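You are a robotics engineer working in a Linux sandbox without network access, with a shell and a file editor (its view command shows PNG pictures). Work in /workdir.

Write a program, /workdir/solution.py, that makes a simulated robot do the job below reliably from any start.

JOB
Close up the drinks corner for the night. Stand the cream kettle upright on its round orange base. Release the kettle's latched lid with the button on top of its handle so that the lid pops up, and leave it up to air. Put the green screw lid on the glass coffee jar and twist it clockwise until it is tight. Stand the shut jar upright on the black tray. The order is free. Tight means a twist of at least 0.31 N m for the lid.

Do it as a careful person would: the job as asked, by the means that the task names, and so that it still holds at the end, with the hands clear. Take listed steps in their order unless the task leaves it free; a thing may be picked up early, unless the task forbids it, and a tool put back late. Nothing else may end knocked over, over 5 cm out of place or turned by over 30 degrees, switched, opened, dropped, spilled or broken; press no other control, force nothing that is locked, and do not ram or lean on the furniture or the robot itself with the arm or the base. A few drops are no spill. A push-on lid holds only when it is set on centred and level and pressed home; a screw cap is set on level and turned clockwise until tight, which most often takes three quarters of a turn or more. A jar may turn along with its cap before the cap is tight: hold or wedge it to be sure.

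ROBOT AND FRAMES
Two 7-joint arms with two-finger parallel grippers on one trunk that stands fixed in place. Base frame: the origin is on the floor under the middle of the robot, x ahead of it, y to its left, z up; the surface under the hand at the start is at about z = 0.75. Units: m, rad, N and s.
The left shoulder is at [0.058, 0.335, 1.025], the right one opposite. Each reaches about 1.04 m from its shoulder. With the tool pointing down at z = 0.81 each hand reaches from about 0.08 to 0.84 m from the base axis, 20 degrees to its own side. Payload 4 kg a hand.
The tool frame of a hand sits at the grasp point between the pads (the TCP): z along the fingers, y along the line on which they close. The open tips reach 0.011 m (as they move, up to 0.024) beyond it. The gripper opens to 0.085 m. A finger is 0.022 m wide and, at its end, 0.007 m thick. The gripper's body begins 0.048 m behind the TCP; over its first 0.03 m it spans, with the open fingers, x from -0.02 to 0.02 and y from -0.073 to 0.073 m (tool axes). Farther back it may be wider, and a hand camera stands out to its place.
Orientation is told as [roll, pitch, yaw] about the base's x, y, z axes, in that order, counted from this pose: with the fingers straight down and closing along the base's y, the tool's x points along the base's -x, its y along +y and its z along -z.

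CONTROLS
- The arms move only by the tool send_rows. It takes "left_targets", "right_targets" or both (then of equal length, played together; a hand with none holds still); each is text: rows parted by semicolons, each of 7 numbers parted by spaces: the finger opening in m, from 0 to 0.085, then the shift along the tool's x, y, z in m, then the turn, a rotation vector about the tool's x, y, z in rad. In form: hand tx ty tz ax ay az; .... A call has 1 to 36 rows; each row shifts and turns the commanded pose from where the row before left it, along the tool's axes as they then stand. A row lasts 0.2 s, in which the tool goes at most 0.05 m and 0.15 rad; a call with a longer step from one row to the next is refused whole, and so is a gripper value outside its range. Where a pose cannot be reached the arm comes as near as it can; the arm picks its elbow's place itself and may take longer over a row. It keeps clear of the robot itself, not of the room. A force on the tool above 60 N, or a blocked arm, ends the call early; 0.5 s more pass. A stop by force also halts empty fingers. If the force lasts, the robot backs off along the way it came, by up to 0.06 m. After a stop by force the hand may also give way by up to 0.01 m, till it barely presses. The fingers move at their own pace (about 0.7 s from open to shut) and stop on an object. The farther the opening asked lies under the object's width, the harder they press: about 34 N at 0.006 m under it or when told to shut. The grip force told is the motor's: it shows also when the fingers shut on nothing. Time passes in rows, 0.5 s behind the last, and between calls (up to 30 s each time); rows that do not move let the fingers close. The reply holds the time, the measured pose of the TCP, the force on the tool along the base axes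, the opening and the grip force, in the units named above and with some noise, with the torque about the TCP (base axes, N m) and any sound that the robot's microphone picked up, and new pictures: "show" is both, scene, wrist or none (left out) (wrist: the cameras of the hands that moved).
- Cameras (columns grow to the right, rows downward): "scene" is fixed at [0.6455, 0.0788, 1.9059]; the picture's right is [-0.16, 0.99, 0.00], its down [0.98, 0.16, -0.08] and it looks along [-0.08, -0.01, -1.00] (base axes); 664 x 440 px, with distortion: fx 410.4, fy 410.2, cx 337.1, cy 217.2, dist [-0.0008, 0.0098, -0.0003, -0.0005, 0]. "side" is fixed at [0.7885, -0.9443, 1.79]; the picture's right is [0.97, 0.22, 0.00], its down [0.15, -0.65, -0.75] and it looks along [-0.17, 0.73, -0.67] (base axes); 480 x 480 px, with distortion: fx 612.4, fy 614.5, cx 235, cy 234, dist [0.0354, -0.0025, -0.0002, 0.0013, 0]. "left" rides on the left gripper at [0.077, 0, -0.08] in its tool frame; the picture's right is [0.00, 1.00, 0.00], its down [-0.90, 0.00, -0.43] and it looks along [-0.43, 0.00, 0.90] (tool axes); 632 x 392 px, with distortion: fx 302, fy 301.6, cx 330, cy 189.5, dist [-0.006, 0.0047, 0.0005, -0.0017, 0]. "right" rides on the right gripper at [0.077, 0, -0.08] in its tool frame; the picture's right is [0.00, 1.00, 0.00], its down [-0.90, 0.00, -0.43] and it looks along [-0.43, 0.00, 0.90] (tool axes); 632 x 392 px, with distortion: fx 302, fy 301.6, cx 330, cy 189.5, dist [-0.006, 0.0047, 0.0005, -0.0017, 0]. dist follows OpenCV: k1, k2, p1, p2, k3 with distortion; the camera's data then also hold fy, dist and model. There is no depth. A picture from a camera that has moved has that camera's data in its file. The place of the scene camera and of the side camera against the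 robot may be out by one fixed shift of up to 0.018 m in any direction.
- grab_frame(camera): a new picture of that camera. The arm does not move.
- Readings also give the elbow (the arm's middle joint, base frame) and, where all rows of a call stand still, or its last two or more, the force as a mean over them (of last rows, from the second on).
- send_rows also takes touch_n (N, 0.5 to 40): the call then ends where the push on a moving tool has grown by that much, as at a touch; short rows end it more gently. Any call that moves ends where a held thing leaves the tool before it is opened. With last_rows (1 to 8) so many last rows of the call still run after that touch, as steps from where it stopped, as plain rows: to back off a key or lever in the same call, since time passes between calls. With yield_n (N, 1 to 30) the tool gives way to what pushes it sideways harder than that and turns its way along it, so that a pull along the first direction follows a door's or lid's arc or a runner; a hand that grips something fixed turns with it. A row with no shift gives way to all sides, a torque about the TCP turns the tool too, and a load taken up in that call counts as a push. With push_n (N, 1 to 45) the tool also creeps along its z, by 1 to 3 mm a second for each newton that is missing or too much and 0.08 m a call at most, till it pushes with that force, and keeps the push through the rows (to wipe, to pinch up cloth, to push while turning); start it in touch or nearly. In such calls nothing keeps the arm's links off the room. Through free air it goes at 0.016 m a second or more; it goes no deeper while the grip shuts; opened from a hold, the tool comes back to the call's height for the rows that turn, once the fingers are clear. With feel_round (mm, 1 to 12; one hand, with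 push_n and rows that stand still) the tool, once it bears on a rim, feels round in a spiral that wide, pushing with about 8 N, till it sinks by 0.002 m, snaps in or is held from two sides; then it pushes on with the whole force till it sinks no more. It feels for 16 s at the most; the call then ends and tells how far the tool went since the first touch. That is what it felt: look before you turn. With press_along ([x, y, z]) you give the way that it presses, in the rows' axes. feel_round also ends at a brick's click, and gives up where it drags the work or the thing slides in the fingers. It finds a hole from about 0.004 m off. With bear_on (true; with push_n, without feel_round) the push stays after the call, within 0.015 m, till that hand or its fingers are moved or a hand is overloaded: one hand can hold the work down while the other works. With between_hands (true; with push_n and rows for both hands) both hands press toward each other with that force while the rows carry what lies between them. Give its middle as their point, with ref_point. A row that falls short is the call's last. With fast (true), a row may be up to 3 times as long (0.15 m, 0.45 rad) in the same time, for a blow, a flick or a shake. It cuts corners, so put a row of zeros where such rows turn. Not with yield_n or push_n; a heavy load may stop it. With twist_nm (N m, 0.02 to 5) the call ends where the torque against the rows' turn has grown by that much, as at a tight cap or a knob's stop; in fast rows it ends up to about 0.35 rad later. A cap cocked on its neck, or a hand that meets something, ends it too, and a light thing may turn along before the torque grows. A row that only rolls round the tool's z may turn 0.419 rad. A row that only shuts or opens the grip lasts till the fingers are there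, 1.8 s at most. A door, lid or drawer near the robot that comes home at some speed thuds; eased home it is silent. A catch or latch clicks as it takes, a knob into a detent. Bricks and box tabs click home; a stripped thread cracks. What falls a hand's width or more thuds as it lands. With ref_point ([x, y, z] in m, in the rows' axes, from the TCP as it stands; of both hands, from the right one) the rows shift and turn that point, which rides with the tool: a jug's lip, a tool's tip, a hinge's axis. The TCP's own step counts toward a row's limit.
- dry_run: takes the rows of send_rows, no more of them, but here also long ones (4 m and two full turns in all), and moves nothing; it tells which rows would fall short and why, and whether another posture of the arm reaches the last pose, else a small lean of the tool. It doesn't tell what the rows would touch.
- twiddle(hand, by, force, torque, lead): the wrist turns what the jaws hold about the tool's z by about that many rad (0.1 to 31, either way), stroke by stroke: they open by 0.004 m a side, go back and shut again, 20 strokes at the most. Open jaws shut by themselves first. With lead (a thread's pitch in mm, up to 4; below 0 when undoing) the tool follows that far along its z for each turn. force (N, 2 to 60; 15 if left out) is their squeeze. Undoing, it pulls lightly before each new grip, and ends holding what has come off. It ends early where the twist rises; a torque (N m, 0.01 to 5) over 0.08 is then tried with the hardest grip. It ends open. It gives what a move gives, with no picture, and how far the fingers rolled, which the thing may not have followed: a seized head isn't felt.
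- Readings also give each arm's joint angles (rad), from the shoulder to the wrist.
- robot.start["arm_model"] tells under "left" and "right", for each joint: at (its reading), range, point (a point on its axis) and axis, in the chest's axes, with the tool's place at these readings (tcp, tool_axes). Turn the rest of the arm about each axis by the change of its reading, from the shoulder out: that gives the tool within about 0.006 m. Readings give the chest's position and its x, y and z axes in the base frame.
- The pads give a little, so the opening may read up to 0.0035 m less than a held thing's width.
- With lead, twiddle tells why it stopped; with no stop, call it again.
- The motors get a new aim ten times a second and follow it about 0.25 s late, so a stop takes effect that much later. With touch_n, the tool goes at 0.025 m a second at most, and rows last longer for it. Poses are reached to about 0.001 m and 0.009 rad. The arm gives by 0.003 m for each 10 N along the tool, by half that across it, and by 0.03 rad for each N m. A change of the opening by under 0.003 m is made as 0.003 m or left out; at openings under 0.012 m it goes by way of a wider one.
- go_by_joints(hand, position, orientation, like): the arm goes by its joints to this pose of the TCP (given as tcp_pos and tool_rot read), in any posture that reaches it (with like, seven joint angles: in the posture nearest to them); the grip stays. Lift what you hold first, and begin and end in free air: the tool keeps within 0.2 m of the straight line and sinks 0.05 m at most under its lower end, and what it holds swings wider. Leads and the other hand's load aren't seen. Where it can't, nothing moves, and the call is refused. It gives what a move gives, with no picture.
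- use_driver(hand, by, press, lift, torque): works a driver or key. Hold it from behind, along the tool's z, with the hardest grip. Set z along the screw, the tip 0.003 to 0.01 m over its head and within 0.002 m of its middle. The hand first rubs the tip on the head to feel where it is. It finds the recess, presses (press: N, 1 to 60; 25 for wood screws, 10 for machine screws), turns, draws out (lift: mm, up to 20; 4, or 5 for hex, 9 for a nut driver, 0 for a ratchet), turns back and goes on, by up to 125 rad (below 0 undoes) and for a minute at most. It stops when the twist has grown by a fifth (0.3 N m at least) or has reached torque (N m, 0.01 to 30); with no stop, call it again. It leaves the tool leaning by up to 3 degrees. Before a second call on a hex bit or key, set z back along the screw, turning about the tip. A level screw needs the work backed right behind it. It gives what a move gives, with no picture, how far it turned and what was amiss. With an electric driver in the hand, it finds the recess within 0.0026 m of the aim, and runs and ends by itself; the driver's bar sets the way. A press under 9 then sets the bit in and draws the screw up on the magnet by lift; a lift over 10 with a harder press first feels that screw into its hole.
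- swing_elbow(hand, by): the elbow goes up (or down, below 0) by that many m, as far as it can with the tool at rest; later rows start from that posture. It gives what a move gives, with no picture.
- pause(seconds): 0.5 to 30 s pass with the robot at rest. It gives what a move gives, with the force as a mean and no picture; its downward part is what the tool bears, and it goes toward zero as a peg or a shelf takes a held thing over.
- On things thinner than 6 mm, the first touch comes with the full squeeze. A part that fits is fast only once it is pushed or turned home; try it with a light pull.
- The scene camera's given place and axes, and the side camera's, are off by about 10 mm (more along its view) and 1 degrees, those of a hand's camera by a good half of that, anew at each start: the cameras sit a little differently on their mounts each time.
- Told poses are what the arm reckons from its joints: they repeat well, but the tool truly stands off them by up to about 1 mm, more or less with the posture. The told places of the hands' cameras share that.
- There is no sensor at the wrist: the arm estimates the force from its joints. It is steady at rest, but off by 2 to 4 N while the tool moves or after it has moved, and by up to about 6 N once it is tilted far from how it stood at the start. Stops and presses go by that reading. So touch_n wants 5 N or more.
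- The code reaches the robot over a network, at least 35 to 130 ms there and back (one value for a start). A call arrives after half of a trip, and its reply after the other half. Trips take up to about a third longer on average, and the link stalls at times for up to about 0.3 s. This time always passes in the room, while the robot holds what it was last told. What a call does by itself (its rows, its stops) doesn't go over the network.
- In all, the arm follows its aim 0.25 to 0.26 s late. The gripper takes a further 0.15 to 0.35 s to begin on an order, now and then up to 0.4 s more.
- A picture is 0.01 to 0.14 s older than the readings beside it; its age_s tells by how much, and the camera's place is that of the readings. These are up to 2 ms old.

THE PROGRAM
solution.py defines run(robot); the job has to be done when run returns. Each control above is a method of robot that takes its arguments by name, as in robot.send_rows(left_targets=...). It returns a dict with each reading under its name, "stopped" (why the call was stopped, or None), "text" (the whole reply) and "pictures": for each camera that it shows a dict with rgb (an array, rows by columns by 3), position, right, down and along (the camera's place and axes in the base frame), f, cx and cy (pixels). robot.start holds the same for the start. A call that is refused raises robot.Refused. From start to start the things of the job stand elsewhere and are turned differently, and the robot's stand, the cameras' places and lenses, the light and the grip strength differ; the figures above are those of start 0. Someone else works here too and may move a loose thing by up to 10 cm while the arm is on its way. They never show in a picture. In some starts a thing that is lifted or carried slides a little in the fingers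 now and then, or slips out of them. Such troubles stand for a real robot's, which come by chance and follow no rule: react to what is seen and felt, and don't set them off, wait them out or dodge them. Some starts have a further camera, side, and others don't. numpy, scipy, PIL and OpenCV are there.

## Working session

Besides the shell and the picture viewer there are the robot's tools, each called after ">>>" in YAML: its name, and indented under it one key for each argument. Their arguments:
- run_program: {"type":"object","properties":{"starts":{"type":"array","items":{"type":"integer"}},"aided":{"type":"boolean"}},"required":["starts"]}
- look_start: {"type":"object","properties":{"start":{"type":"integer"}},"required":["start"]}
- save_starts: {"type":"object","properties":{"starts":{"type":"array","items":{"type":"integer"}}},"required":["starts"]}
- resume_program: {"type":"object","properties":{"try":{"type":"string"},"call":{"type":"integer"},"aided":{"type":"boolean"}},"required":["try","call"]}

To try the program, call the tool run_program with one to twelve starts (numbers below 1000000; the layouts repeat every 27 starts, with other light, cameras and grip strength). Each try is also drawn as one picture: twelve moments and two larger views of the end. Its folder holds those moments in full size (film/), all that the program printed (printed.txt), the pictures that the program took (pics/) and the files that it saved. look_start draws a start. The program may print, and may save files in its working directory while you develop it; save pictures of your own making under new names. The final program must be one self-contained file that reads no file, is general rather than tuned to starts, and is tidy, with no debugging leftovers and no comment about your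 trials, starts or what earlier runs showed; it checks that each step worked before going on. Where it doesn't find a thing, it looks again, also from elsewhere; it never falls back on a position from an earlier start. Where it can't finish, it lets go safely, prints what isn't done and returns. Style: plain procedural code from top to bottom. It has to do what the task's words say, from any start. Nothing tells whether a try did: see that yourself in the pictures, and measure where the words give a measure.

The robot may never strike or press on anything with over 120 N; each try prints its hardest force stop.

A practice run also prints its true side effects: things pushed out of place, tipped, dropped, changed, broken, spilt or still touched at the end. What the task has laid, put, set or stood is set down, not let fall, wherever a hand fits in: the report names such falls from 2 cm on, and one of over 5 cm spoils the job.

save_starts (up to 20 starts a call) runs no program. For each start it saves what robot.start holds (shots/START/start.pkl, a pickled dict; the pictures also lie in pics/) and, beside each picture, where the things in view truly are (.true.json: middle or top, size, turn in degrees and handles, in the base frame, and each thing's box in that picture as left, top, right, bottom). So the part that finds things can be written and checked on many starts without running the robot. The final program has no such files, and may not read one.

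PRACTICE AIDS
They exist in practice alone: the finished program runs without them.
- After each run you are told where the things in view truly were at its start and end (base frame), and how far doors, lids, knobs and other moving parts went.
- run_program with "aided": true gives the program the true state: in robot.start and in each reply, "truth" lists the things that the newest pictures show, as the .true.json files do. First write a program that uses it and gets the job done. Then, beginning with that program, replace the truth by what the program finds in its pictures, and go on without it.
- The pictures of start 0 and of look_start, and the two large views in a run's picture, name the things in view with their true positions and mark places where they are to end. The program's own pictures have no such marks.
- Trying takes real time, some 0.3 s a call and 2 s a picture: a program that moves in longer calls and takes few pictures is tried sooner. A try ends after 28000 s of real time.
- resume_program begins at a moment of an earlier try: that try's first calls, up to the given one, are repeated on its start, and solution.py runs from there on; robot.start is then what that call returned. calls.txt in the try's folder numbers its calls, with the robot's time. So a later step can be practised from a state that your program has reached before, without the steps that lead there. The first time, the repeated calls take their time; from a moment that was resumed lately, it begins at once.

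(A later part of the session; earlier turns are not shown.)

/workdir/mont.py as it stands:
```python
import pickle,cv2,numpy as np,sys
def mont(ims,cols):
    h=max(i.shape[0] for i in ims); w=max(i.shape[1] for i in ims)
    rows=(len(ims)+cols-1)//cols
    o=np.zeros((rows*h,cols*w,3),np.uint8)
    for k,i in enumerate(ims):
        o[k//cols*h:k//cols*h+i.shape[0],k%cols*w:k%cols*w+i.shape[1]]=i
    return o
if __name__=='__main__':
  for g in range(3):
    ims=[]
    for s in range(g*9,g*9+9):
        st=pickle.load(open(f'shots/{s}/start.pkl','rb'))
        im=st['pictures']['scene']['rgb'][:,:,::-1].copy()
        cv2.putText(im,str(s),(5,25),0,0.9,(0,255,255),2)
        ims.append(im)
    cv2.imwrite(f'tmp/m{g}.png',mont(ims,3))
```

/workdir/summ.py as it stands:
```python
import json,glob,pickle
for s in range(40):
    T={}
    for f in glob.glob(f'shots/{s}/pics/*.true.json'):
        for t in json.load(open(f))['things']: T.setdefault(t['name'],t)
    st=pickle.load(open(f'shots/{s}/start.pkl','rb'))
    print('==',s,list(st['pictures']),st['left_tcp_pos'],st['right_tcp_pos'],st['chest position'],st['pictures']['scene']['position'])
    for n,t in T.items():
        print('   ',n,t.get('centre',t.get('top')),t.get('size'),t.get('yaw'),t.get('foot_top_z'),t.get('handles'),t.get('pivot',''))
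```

View /workdir/tmp/m0.png

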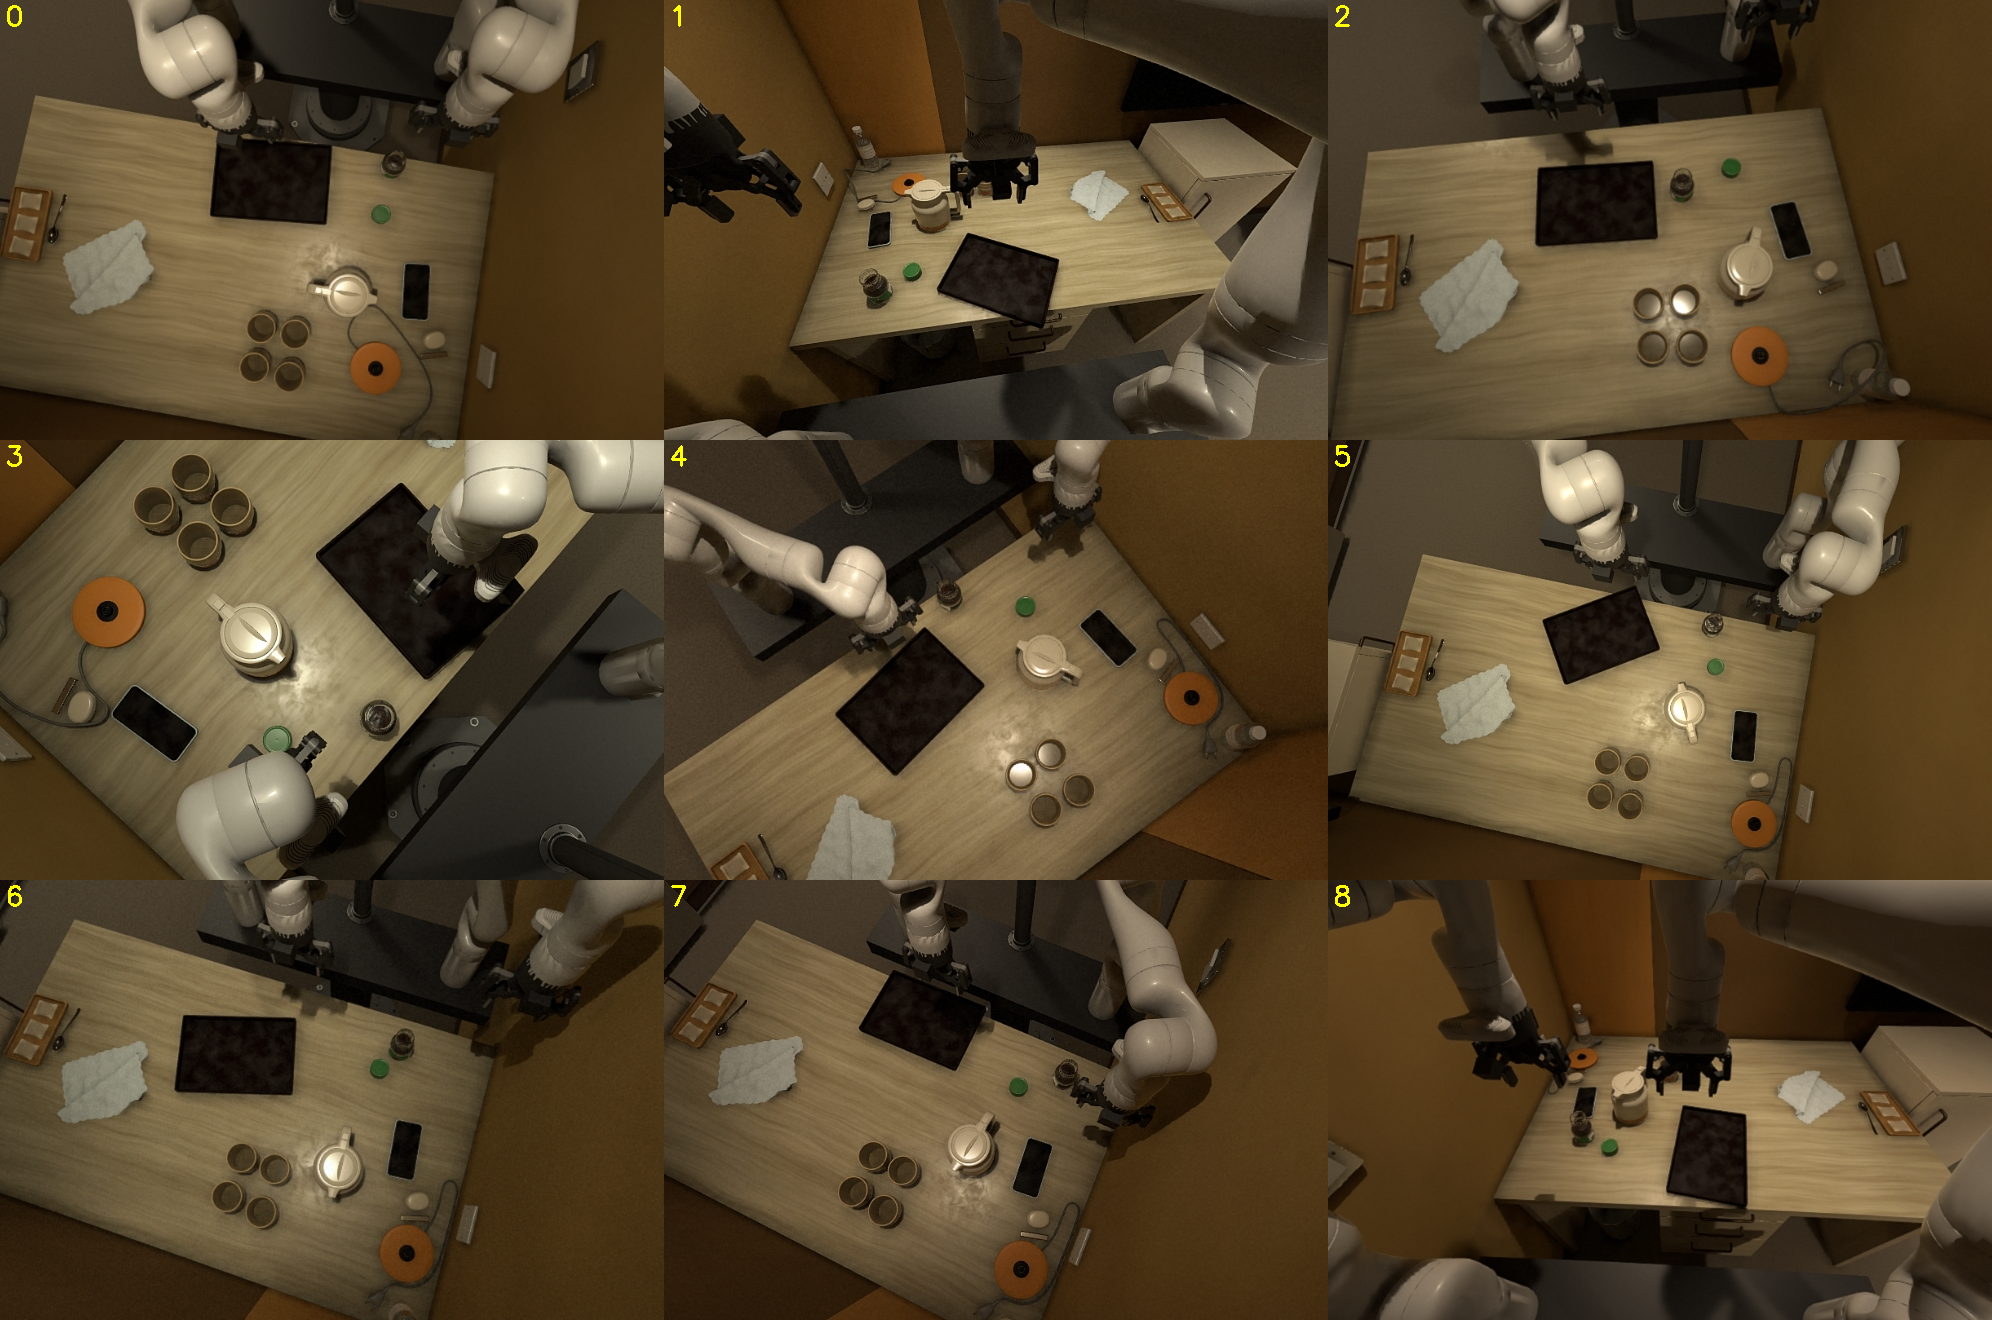

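View /workdir/tmp/m1.png

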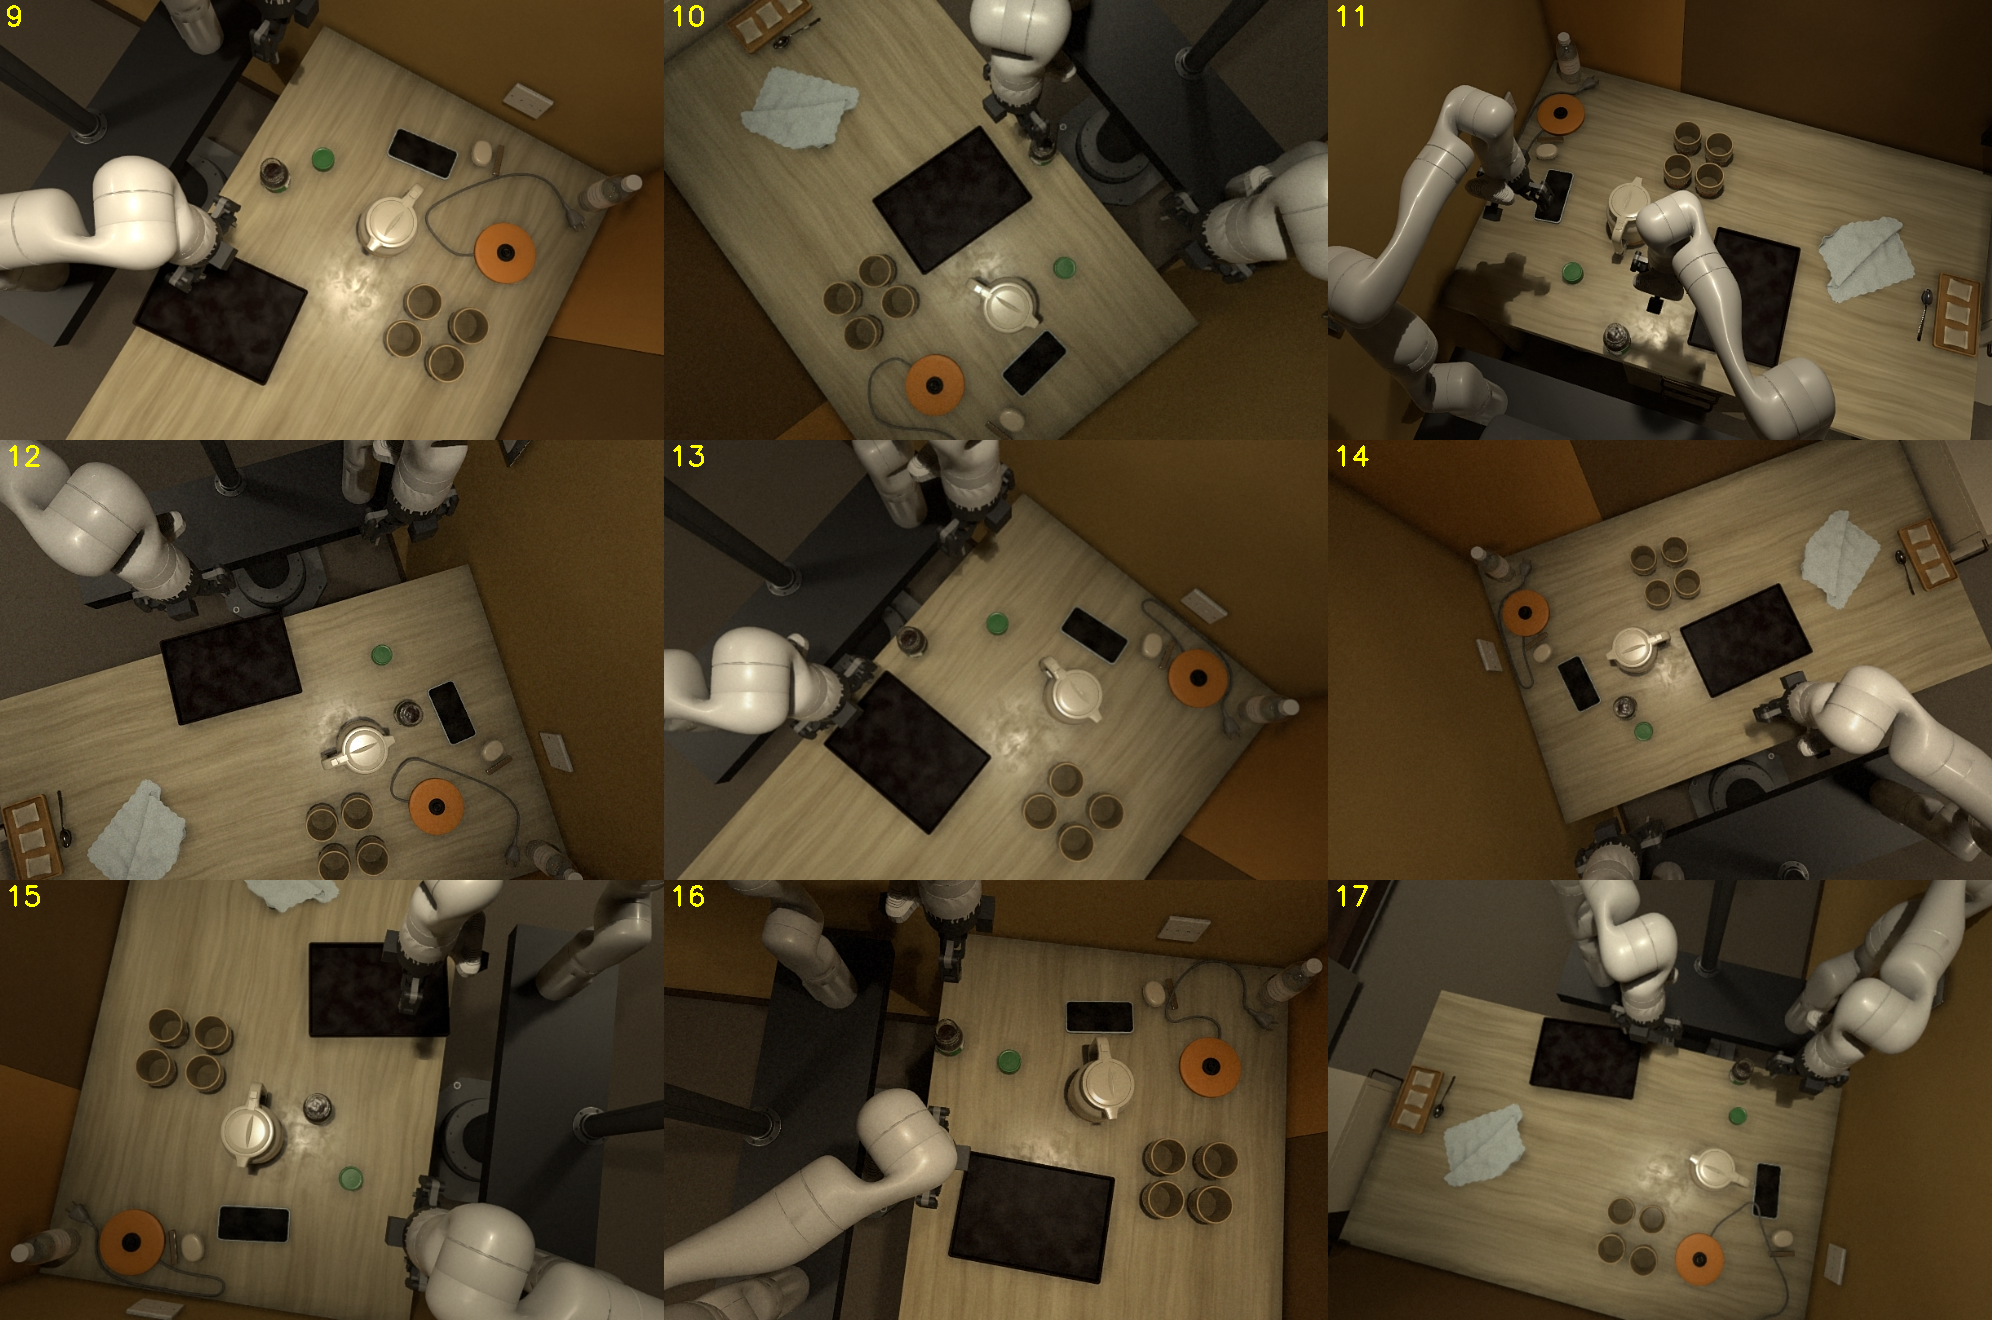

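View /workdir/tmp/m2.png

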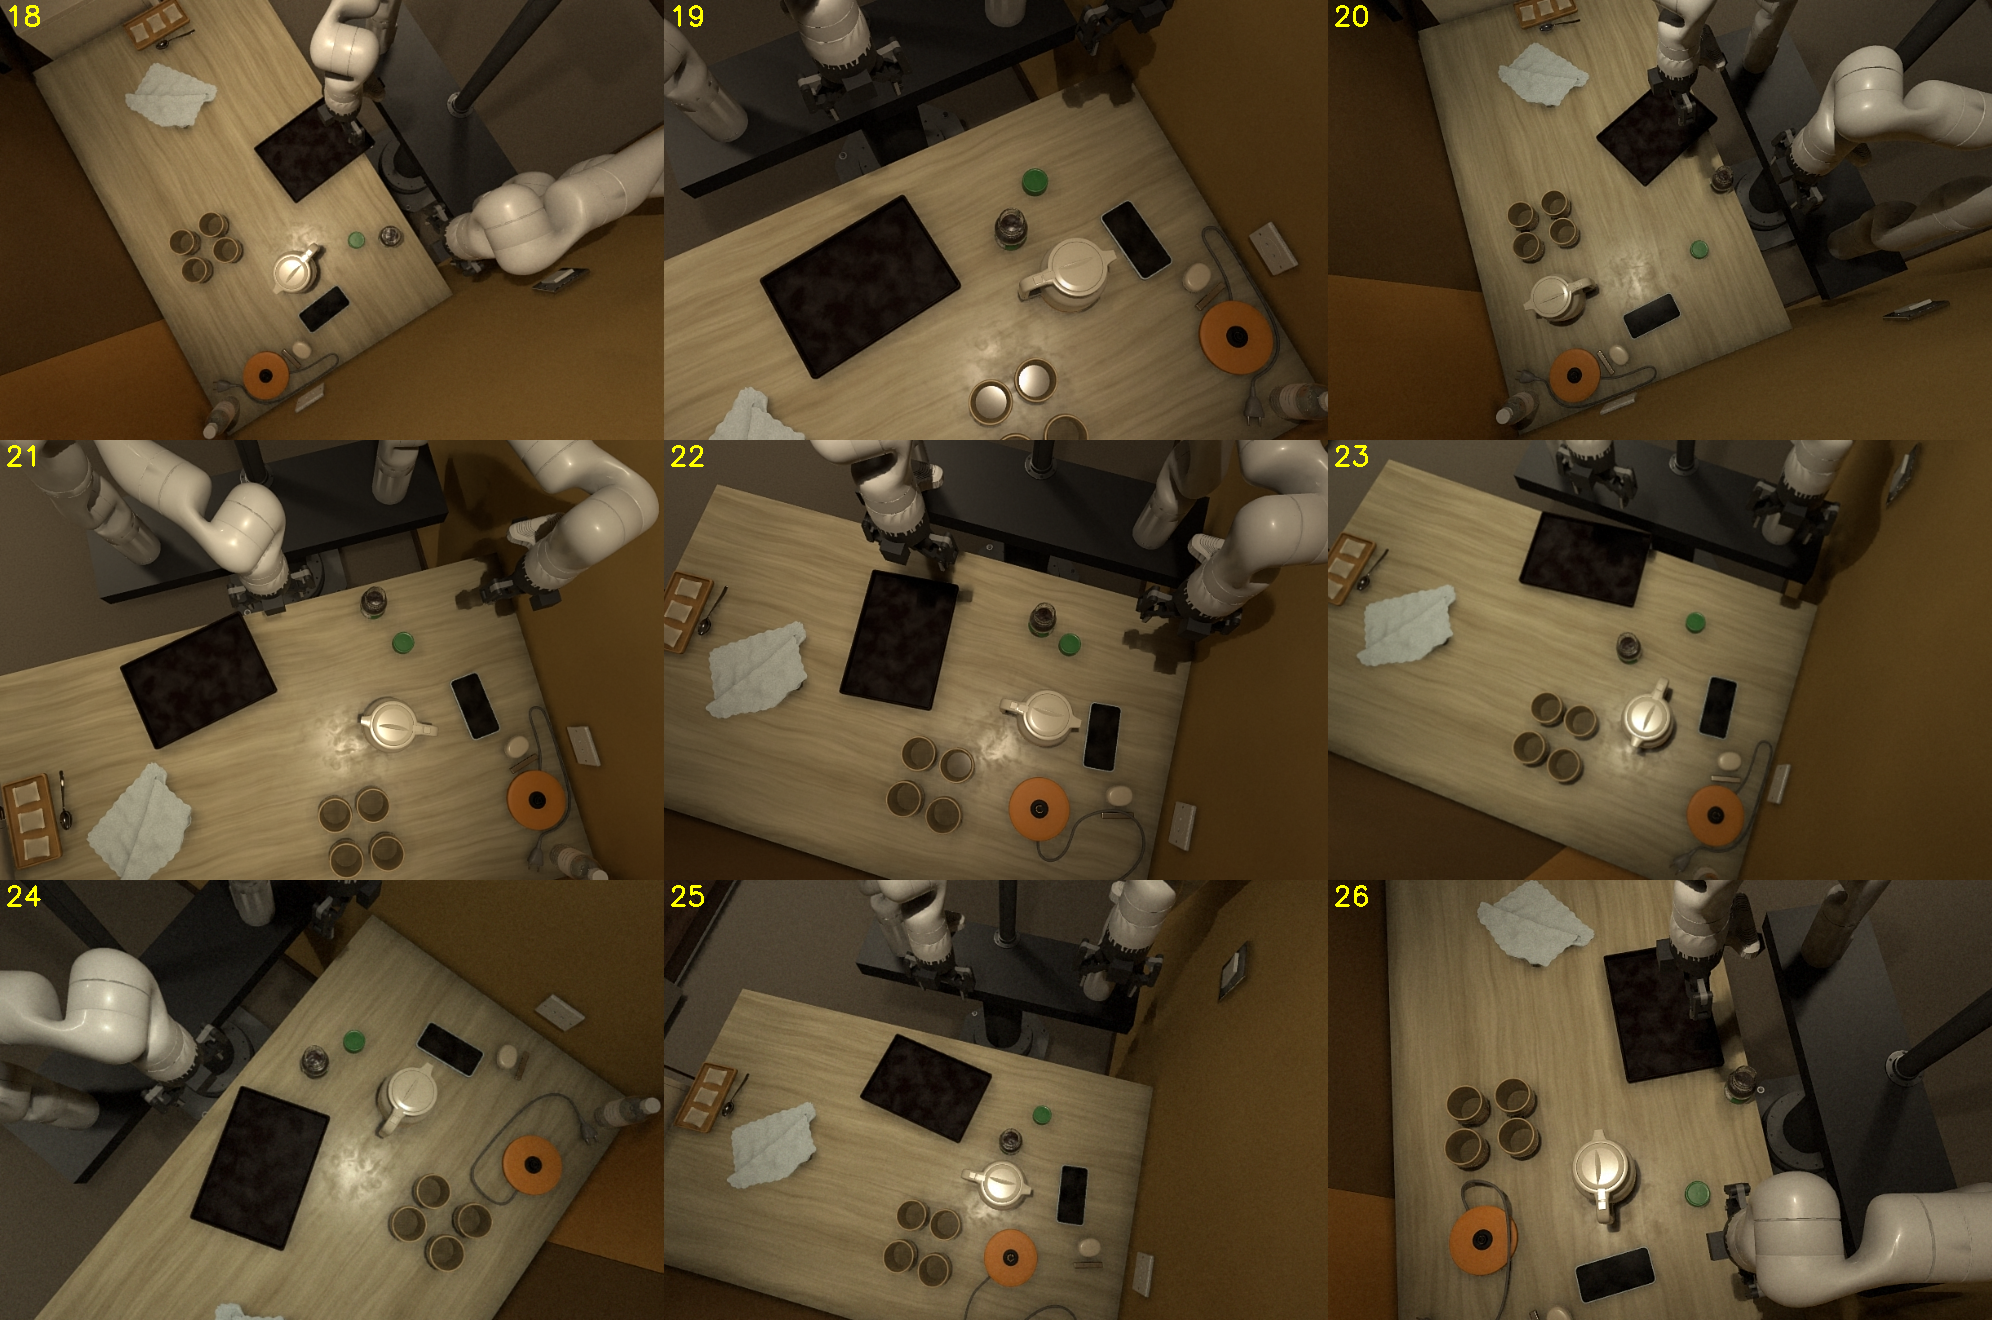

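```bash
cd /workdir; cat > tmp/a.py <<'E'
import pickle,cv2,numpy as np,sys
sys.path.insert(0,'.')
from mont import mont
ims=[]
for s in [1,2,3,4,9,20,26,12]:
    st=pickle.load(open(f'shots/{s}/start.pkl','rb'))
    im=st['pictures']['side']['rgb'][:,:,::-1].copy()
    cv2.putText(im,str(s),(5,25),0,0.9,(0,255,255),2)
    ims.append(im)
cv2.imwrite(f'tmp/s.png',mont(ims,4))
st=pickle.load(open(f'shots/26/start.pkl','rb'))
im=st['pictures']['scene']['rgb'][220:440,80:420,::-1]
cv2.imwrite('tmp/z.png',cv2.resize(im,None,fx=4,fy=4,interpolation=cv2.INTER_CUBIC))
E
python3 tmp/a.py; python3 summ.py | grep == | tail -14 | cut -c1-150
```

```text
== 26 ['scene', 'right', 'left', 'side'] [0.4542, 0.2986, 1.1042] [0.4503, -0.0924, 1.1181] [-0.0001, -0.0002, 1.0249] [0.5628 0.2968 1.874 ]
== 27 ['scene', 'right', 'left', 'side'] [0.4154, 0.35, 1.135] [0.3734, -0.0459, 1.0724] [-0.0001, -0.0001, 1.0246] [ 0.6257 -0.0526  1.9008]
== 28 ['scene', 'right', 'left', 'side'] [0.3649, 0.2798, 1.1846] [0.3761, -0.0172, 1.0723] [0.0001, -0.0001, 1.0248] [0.0228 0.028  1.4611]
== 29 ['scene', 'right', 'left', 'side'] [0.3836, 0.2526, 1.1493] [0.3741, -0.0388, 1.1279] [-0.0001, -0.0002, 1.0249] [0.9015 0.1647 1.8211]
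== 30 ['scene', 'right', 'left', 'side'] [0.4085, 0.2109, 1.1436] [0.361, -0.1065, 1.1816] [0.0, -0.0001, 1.0246] [0.2491 0.1258 1.8461]
== 31 ['scene', 'right', 'left', 'side'] [0.4479, 0.3075, 1.1101] [0.3733, -0.0421, 1.0727] [0.0001, 0.0001, 1.0248] [ 0.0306 -0.0093  1.4643]
== 32 ['scene', 'right', 'left', 'side'] [0.4142, 0.3517, 1.1225] [0.3755, -0.0247, 1.0726] [0.0002, -0.0001, 1.0249] [0.8029 0.2243 1.9161]
== 33 ['scene', 'right', 'left', 'side'] [0.3768, 0.2639, 1.1611] [0.3758, -0.0089, 1.0726] [-0.0, -0.0002, 1.0248] [0.5756 0.1224 1.9469]
== 34 ['scene', 'right', 'left', 'side'] [0.3895, 0.3787, 1.1809] [0.4566, -0.0557, 1.1459] [0.0, -0.0, 1.0246] [0.1961 0.1886 1.8728]
== 35 ['scene', 'right', 'left', 'side'] [0.4767, 0.407, 1.0982] [0.3718, -0.0569, 1.1441] [0.0001, -0.0002, 1.0247] [0.0323 0.0287 1.4701]
== 36 ['scene', 'right', 'left', 'side'] [0.3739, 0.2679, 1.1384] [0.3627, -0.0982, 1.1786] [-0.0001, 0.0, 1.0249] [ 0.7523 -0.3382  2.2012]
== 37 ['scene', 'right', 'left', 'side'] [0.4039, 0.2201, 1.1347] [0.3675, -0.078, 1.1833] [0.0001, 0.0002, 1.0249] [0.6138 0.2017 1.8828]
== 38 ['scene', 'right', 'left', 'side'] [0.3758, 0.2644, 1.1716] [0.3737, -0.038, 1.1316] [-0.0001, -0.0001, 1.0249] [ 0.607  -0.0118  1.9514]
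== 39 ['scene', 'right', 'left', 'side'] [0.3738, 0.2681, 1.134] [0.4556, -0.0625, 1.1417] [-0.0002, -0.0, 1.0248] [ 0.0391 -0.0141  1.474 ]
```

View /workdir/tmp/s.png

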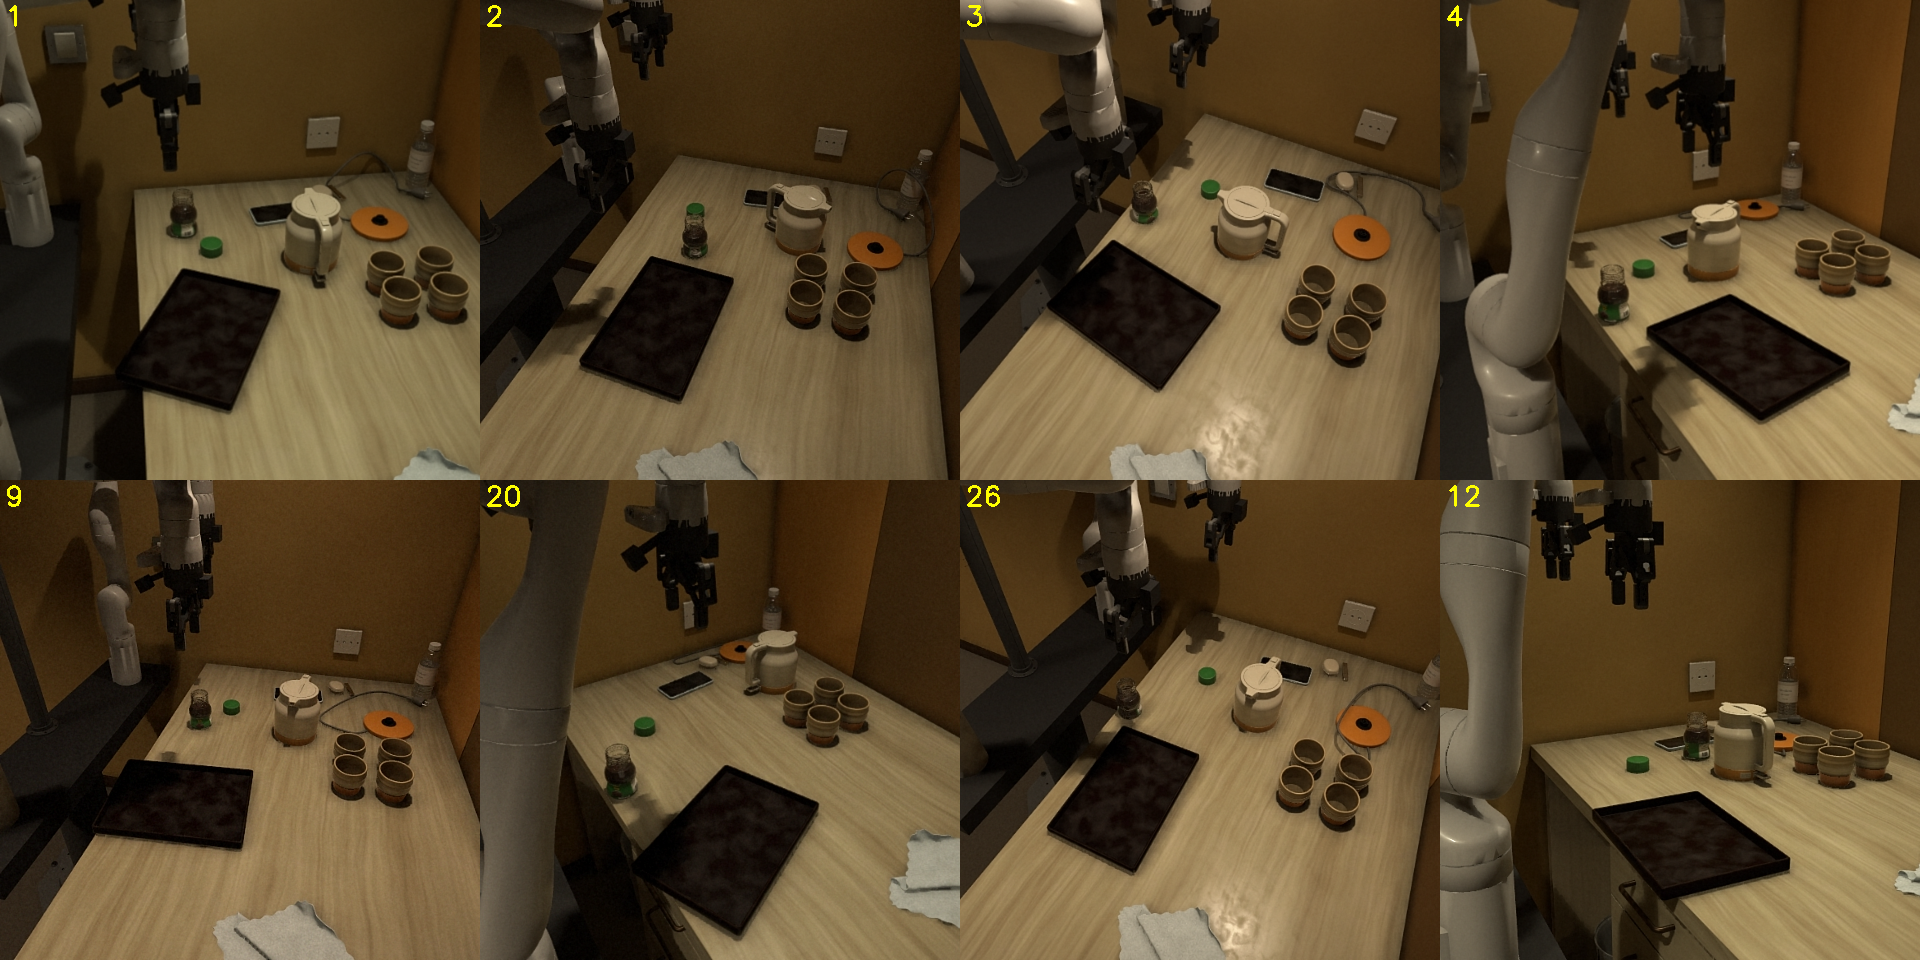

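View /workdir/tmp/z.png

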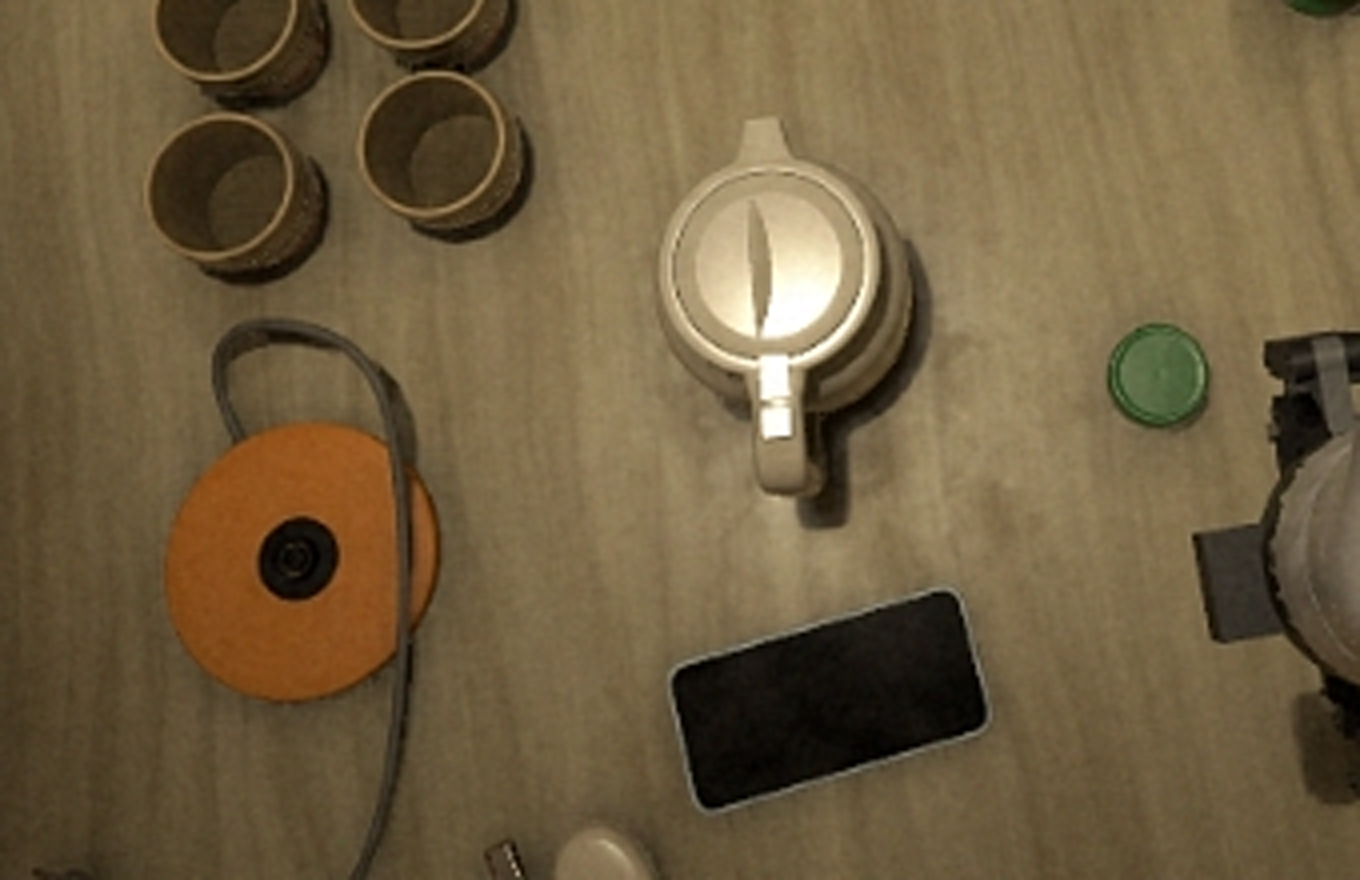

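```bash
cd /workdir; mkdir -p dev; cat > dev/lib0.py <<'E'
import numpy as np, cv2, pickle, time, os
from scipy.spatial.transform import Rotation as Rot
DOWN = np.diag([-1.0, 1.0, -1.0])
class S: pass
LOG=[]
def note(r):
    S.last=r
    return r
def pose(h):
    return np.array(S.last[h+'_tcp_pos']), Rot.from_euler('xyz', S.last[h+'_tool_rot']).as_matrix() @ DOWN
def aim(yaw, tilt=0.0, roll=0.0):
    """tilt>0: fingers lean toward heading yaw; camera on the rear/under side for roll=0, on top for roll=pi"""
    return Rot.from_euler('ZY',[yaw,-tilt]).as_matrix() @ DOWN @ Rot.from_euler('z',roll).as_matrix()
def rows_to(h, ways, grip, step=0.04, turn=0.13):
    p,R=S.cmd[h]
    out=[]
    for q,Q in ways:
        q=np.array(q,float)
        rv=Rot.from_matrix(R.T@Q).as_rotvec()
        n=max(1,int(np.ceil(max(np.linalg.norm(q-p)/step,np.linalg.norm(rv)/turn))))
        d=(q-p)/n
        for i in range(n):
            out.append([grip,*(R.T@d),*(rv/n)])
            R=R@Rot.from_rotvec(rv/n).as_matrix()
        p=q
    return out
def txt(rows): return '; '.join(' '.join('%.5f'%v for v in r) for r in rows)
def brief(h,tag=''):
    r=S.last
    print(tag,h,'t',r['clock'],'p',r[h+'_tcp_pos'],'r',r[h+'_tool_rot'],'F',r[h+'_wrist_force'],'M',r[h+'_moment'],'w',r[h+'_grip_width'],r[h+'_grasp_force'],'q',r[h+'_joint angles'],'el',r[h+'_elbow'],'STOP' if r['stopped'] else '',r['stopped'] or '')
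def go(h,p,R=None,grip=None,tag='',step=0.04,turn=0.13,**kw):
    if grip is not None: S.grip[h]=grip
    if R is None: R=S.cmd[h][1]
    rows=rows_to(h,[(p,R)],S.grip[h],step,turn)
    for i in range(0,len(rows),36):
        r=note(S.robot.send_rows(**{h+'_targets':txt(rows[i:i+36])},**kw))
        if r['stopped']: break
    S.cmd[h]=pose(h) if r['stopped'] else (np.array(p,float),R)
    brief(h,tag)
    return r
def grip(h,w,tag='grip',**kw):
    S.grip[h]=w
    r=note(S.robot.send_rows(**{h+'_targets':txt([[w,0,0,0,0,0,0]]*3)},**kw)); brief(h,tag); return r
def shot(cam,tag=''):
    r=S.robot.grab_frame(camera=cam)
    LOG.append((tag,cam,r))
    pickle.dump(LOG,open('log.pkl','wb'))
    return r
def begin(robot):
    S.robot=robot; S.last=robot.start; S.cmd={h:pose(h) for h in ('left','right')}; S.grip={'left':0.085,'right':0.085}
    S.T={t['name']:t for t in robot.start.get('truth',[])} if isinstance(robot.start.get('truth',[]),list) else robot.start['truth']
def look_from(h,cam,target,yaw,tag='',flip=False):
    cam=np.array(cam,float); a=np.array(target)-cam; a/=np.linalg.norm(a)
    y=np.array([-np.sin(yaw),np.cos(yaw),0.0]); y-=a*(y@a); y/=np.linalg.norm(y)
    dn=np.cross(a,y)
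    c,s=0.9027,0.4302
    z=c*a-s*dn; x=-s*a-c*dn
    R=np.column_stack([x,y,z])
    go(h,cam-R@np.array([0.077,0,-0.08]),R,tag=tag)
    return shot(h,tag)
E
cat > dev/e1.py <<'E'
def run(robot):
    begin(robot)
    print(type(robot.start.get('truth')), str(robot.start.get('truth'))[:300])
    k=np.array([0.74,0.14,0.83])
    go('right',[0.35,-0.35,1.1],tag='park')
    print(S.last['text'])
    r=look_from('left',[0.52,0.2,0.98],[0.52,0.2,0.76],0,'lid')
    print(r.keys()); print(r['text'])
    look_from('left',[0.36,0.208,1.06],[0.383,0.208,0.86],0,'jar')
    look_from('left',[0.68,0.10,1.10],[0.72,0.10,0.9],0,'ktop')
    look_from('left',[0.62,0.20,1.10],[0.9,0.25,0.76],0,'base')
    go('left',[0.4,0.3,1.15],aim(0))
    look_from('right',[0.52,0.06,1.03],[0.74,0.09,0.86],0,'kside')
    look_from('right',[0.55,0.0,0.98],[0.74,0.08,0.84],0.4,'kside2')
    look_from('right',[0.4,-0.05,0.98],[0.383,0.208,0.83],1.57,'jside')
E
cat dev/lib0.py dev/e1.py > solution.py
```

```text
(no output)
```

>>> run_program:
  starts: [0]
  aided: true

```text
start 0: the program ran to its end; ended at 26 s after 16 calls; force stops 0; side effects: none; picture: runs/003_start0/film.png
truly, at the start (base frame, m): electric kettle middle [0.74, 0.123, 0.824], turned -90.0 degrees; kettle base top [0.933, 0.252, 0.766], turned -9.0 degrees; kettle lid middle [0.74, 0.14, 0.896], turned to 0.0 degrees (shut 0.0, open 80.0); coffee jar middle [0.383, 0.208, 0.804], turned 120.0 degrees; tea tray top [0.479, -0.115, 0.755], turned 96.0 degrees; desk light switch rocker middle [0.23, 0.484, 1.143], turned to 7.0 degrees (shut -7.0, open 7.0); leather tray middle [0.479, -0.115, 0.761], turned 96.0 degrees; lid middle [0.52, 0.2, 0.763], turned -90.0 degrees; kettle lid button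 middle [0.74, 0.067, 0.898], slid to -0.0 (shut 0.0, open 0.003)
truly, at the end (base frame, m): electric kettle middle [0.74, 0.123, 0.824], turned -90.0 degrees; kettle base top [0.933, 0.252, 0.766], turned -9.0 degrees; kettle lid middle [0.74, 0.14, 0.896], turned to 0.0 degrees (shut 0.0, open 80.0); coffee jar middle [0.383, 0.208, 0.804], turned 120.0 degrees; tea tray top [0.479, -0.115, 0.755], turned 96.0 degrees; desk light switch rocker middle [0.23, 0.484, 1.143], turned to 7.0 degrees (shut -7.0, open 7.0); lid middle [0.52, 0.2, 0.763], turned -90.0 degrees; leather tray middle [0.479, -0.115, 0.761], turned 96.0 degrees; kettle lid button middle [0.74, 0.067, 0.898], slid to -0.0 (shut 0.0, open 0.003); kettle switch middle [0.74, 0.061, 0.765], turned to -0.0 degrees (shut 0.0, open 14.0)
truly, parts that move: kettle lid turns from 0 (shut) to 80 (open) degrees: 0 at the start, 0 to 0 on the way, 0 at the end; desk light switch rocker turns from -7 (shut) to 7 (open) degrees: 7 at the start, 7 to 7 on the way, 7 at the end; kettle lid button slides from 0 (shut) to 3 (open) mm: -0 at the start, -0 to -0 on the way, -0 at the end; kettle switch turns from 0 (shut) to 14 (open) degrees: -0 at the start, -0 to -0 on the way, -0 at the end; earbud case lid turns from 0 (shut) to 100 (open) degrees: -0 at the start, -0 to -0 on the way, -0 at the end
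 
clock: 3.9
left_tcp_pos: [0.3831, 0.2538, 1.1422]
left_tool_rot: [0.0, 0.0, 0.0]
left_wrist_force: [-0.4, -0.1, -0.1]
left_moment: [0.04, -0.1, 0.01]
left_grip_width: 0.0851
left_grasp_force: 0.0
left_joint angles: [-0.483, 0.084, -0.777, 1.489, 0.058, 1.593, 2.852]
left_elbow: [0.0839, 0.351, 1.444]
right_tcp_pos: [0.3498, -0.3507, 1.1002]
right_tool_rot: [0.002, -0.002, 0.0]
right_wrist_force: [-0.1, -0.3, 0.4]
right_moment: [0.32, -0.01, 0.07]
right_grip_width: 0.0851
right_grasp_force: 0.0
right_joint angles: [-1.367, 0.489, -1.894, 1.71, 0.463, 1.593, 2.588]
right_elbow: [0.0862, -0.5209, 1.3992]
right joints allow a turn about the tool's z of: [6.283, -1.047]
chest position: [-0.0, -0.0001, 1.0246]
chest axes: [[1.0, -0.0001, 0.0], [0.0001, 1.0, 0.0], [0.0, 0.0, 1.0]]
lid left t 7.0 p [0.5555, 0.2003, 0.876] r [-0.002, 0.44, -0.002] F [-1.7, 1.6, -0.7] M [-0.21, -0.13, -0.09] w 0.0851 0.1 q [-0.028, 1.045, -0.621, 0.942, 0.349, 1.686, 2.677] el [0.4222, 0.3471, 1.2392]  
dict_keys(['stopped', 'text', 'taken', 'truth', 'pictures'])
taken
jar left t 9.4 p [0.4073, 0.2075, 0.9589] r [0.0, 0.33, -0.004] F [-2.9, 1.3, -1.2] M [-0.01, -0.4, 0.1] w 0.0851 0.1 q [-0.209, 0.581, -0.756, 1.585, 0.23, 1.417, 2.56] el [0.2811, 0.3841, 1.3789]  
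ktop left t 12.2 p [0.628, 0.1354, 0.989] r [-0.002, 0.272, 0.002] F [-1.6, 0.6, -0.4] M [-0.1, -0.19, -0.04] w 0.0851 0.0 q [0.241, 1.108, -0.408, 0.258, 0.267, 2.049, 2.756] el [0.4259, 0.246, 1.2152]  
base left t 14.1 p [0.6068, 0.2477, 1.0274] r [0.087, -0.22, 0.056] F [-2.2, 2.2, -1.1] M [-0.22, -0.43, -0.22] w 0.0851 0.1 q [-0.017, 0.501, -0.407, 1.328, 0.38, 1.197, 2.635] el [0.2591, 0.3389, 1.3949]  
 left t 18.3 p [0.2967, 0.3352, 1.1431] r [-0.005, 0.016, -0.005] F [-0.7, 1.0, -1.2] M [0.04, -0.16, -0.09] w 0.0851 0.0 q [0.44, -0.199, 0.36, 1.71, 0.063, 1.632, 3.063] el [-0.0109, 0.3698, 1.438]  
kside right t 21.4 p [0.6238, 0.0715, 0.9944] r [0.071, -0.465, 0.053] F [-0.7, -1.1, 1.5] M [0.04, -0.22, -0.2] w 0.0851 0.1 q [0.307, 0.848, -0.935, 1.138, 1.056, 1.178, 1.97] el [0.3599, -0.243, 1.307]  
kside2 right t 22.8 p [0.648, 0.0414, 0.9496] r [-0.002, -0.533, 0.4] F [0.5, -0.1, 1.7] M [-0.01, 0.13, -0.05] w 0.0851 0.1 q [0.134, 0.874, -0.976, 1.342, 1.159, 0.93, 2.213] el [0.378, -0.295, 1.2992]  
jside right t 25.6 p [0.3941, 0.058, 0.9587] r [0.029, -0.604, 1.603] F [-1.9, 1.7, 2.3] M [-0.13, -0.33, -0.11] w 0.0851 0.0 q [-0.202, 1.271, -1.834, 1.826, 1.234, 1.133, 3.056] el [0.4491, -0.4238, 1.1549]
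```

```bash
cd /workdir; ls -R runs/003_start0 | head -60; cat runs/003_start0/calls.txt | cut -c1-200 | head; cat > dev/show.py <<'E'
import sys,glob,cv2,numpy as np
sys.path.insert(0,'/workdir')
from mont import mont
d=sys.argv[1]; pat=sys.argv[2] if len(sys.argv)>2 else '*'; cols=int(sys.argv[3]) if len(sys.argv)>3 else 3
fs=sorted(f for p in pat.split(',') for f in glob.glob(f'{d}/pics/{p}.png'))
ims=[]
for f in fs:
    im=cv2.imread(f); im=(255*(im/255.)**0.75).astype(np.uint8); cv2.putText(im,f.split('/')[-1][:-4],(5,20),0,0.6,(0,255,255),2); ims.append(im)
cv2.imwrite('/workdir/tmp/v.png',mont(ims,cols)); print(len(fs))
E
```

```text
runs/003_start0:
calls.txt
film
film.png
log.pkl
pics
printed.txt
solution.py

runs/003_start0/film:
00_0s.png
01_0s.png
02_7s.png
03_7s.png
04_12s.png
05_12s.png
06_18s.png
07_18s.png
08_26s.png
09_26s.png
10_26s.png
11_26s.png

runs/003_start0/pics:
000_left.json
000_left.png
000_right.json
000_right.png
000_scene.json
000_scene.png
000_side.json
000_side.png
004_left.json
004_left.png
006_left.json
006_left.png
009_left.json
009_left.png
011_left.json
011_left.png
015_right.json
015_right.png
017_right.json
017_right.png
020_right.json
020_right.png
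1 3.9 s send_rows
2 7.0 s send_rows
3 7.1 s grab_frame
4 9.4 s send_rows
5 9.5 s grab_frame
6 12.2 s send_rows
7 12.3 s grab_frame
8 14.1 s send_rows
9 14.1 s grab_frame
10 18.3 s send_rows
```

```bash
cd /workdir; python3 dev/show.py runs/003_start0 '00[1-9]*,01*,02*' 3
```

```text
7
```

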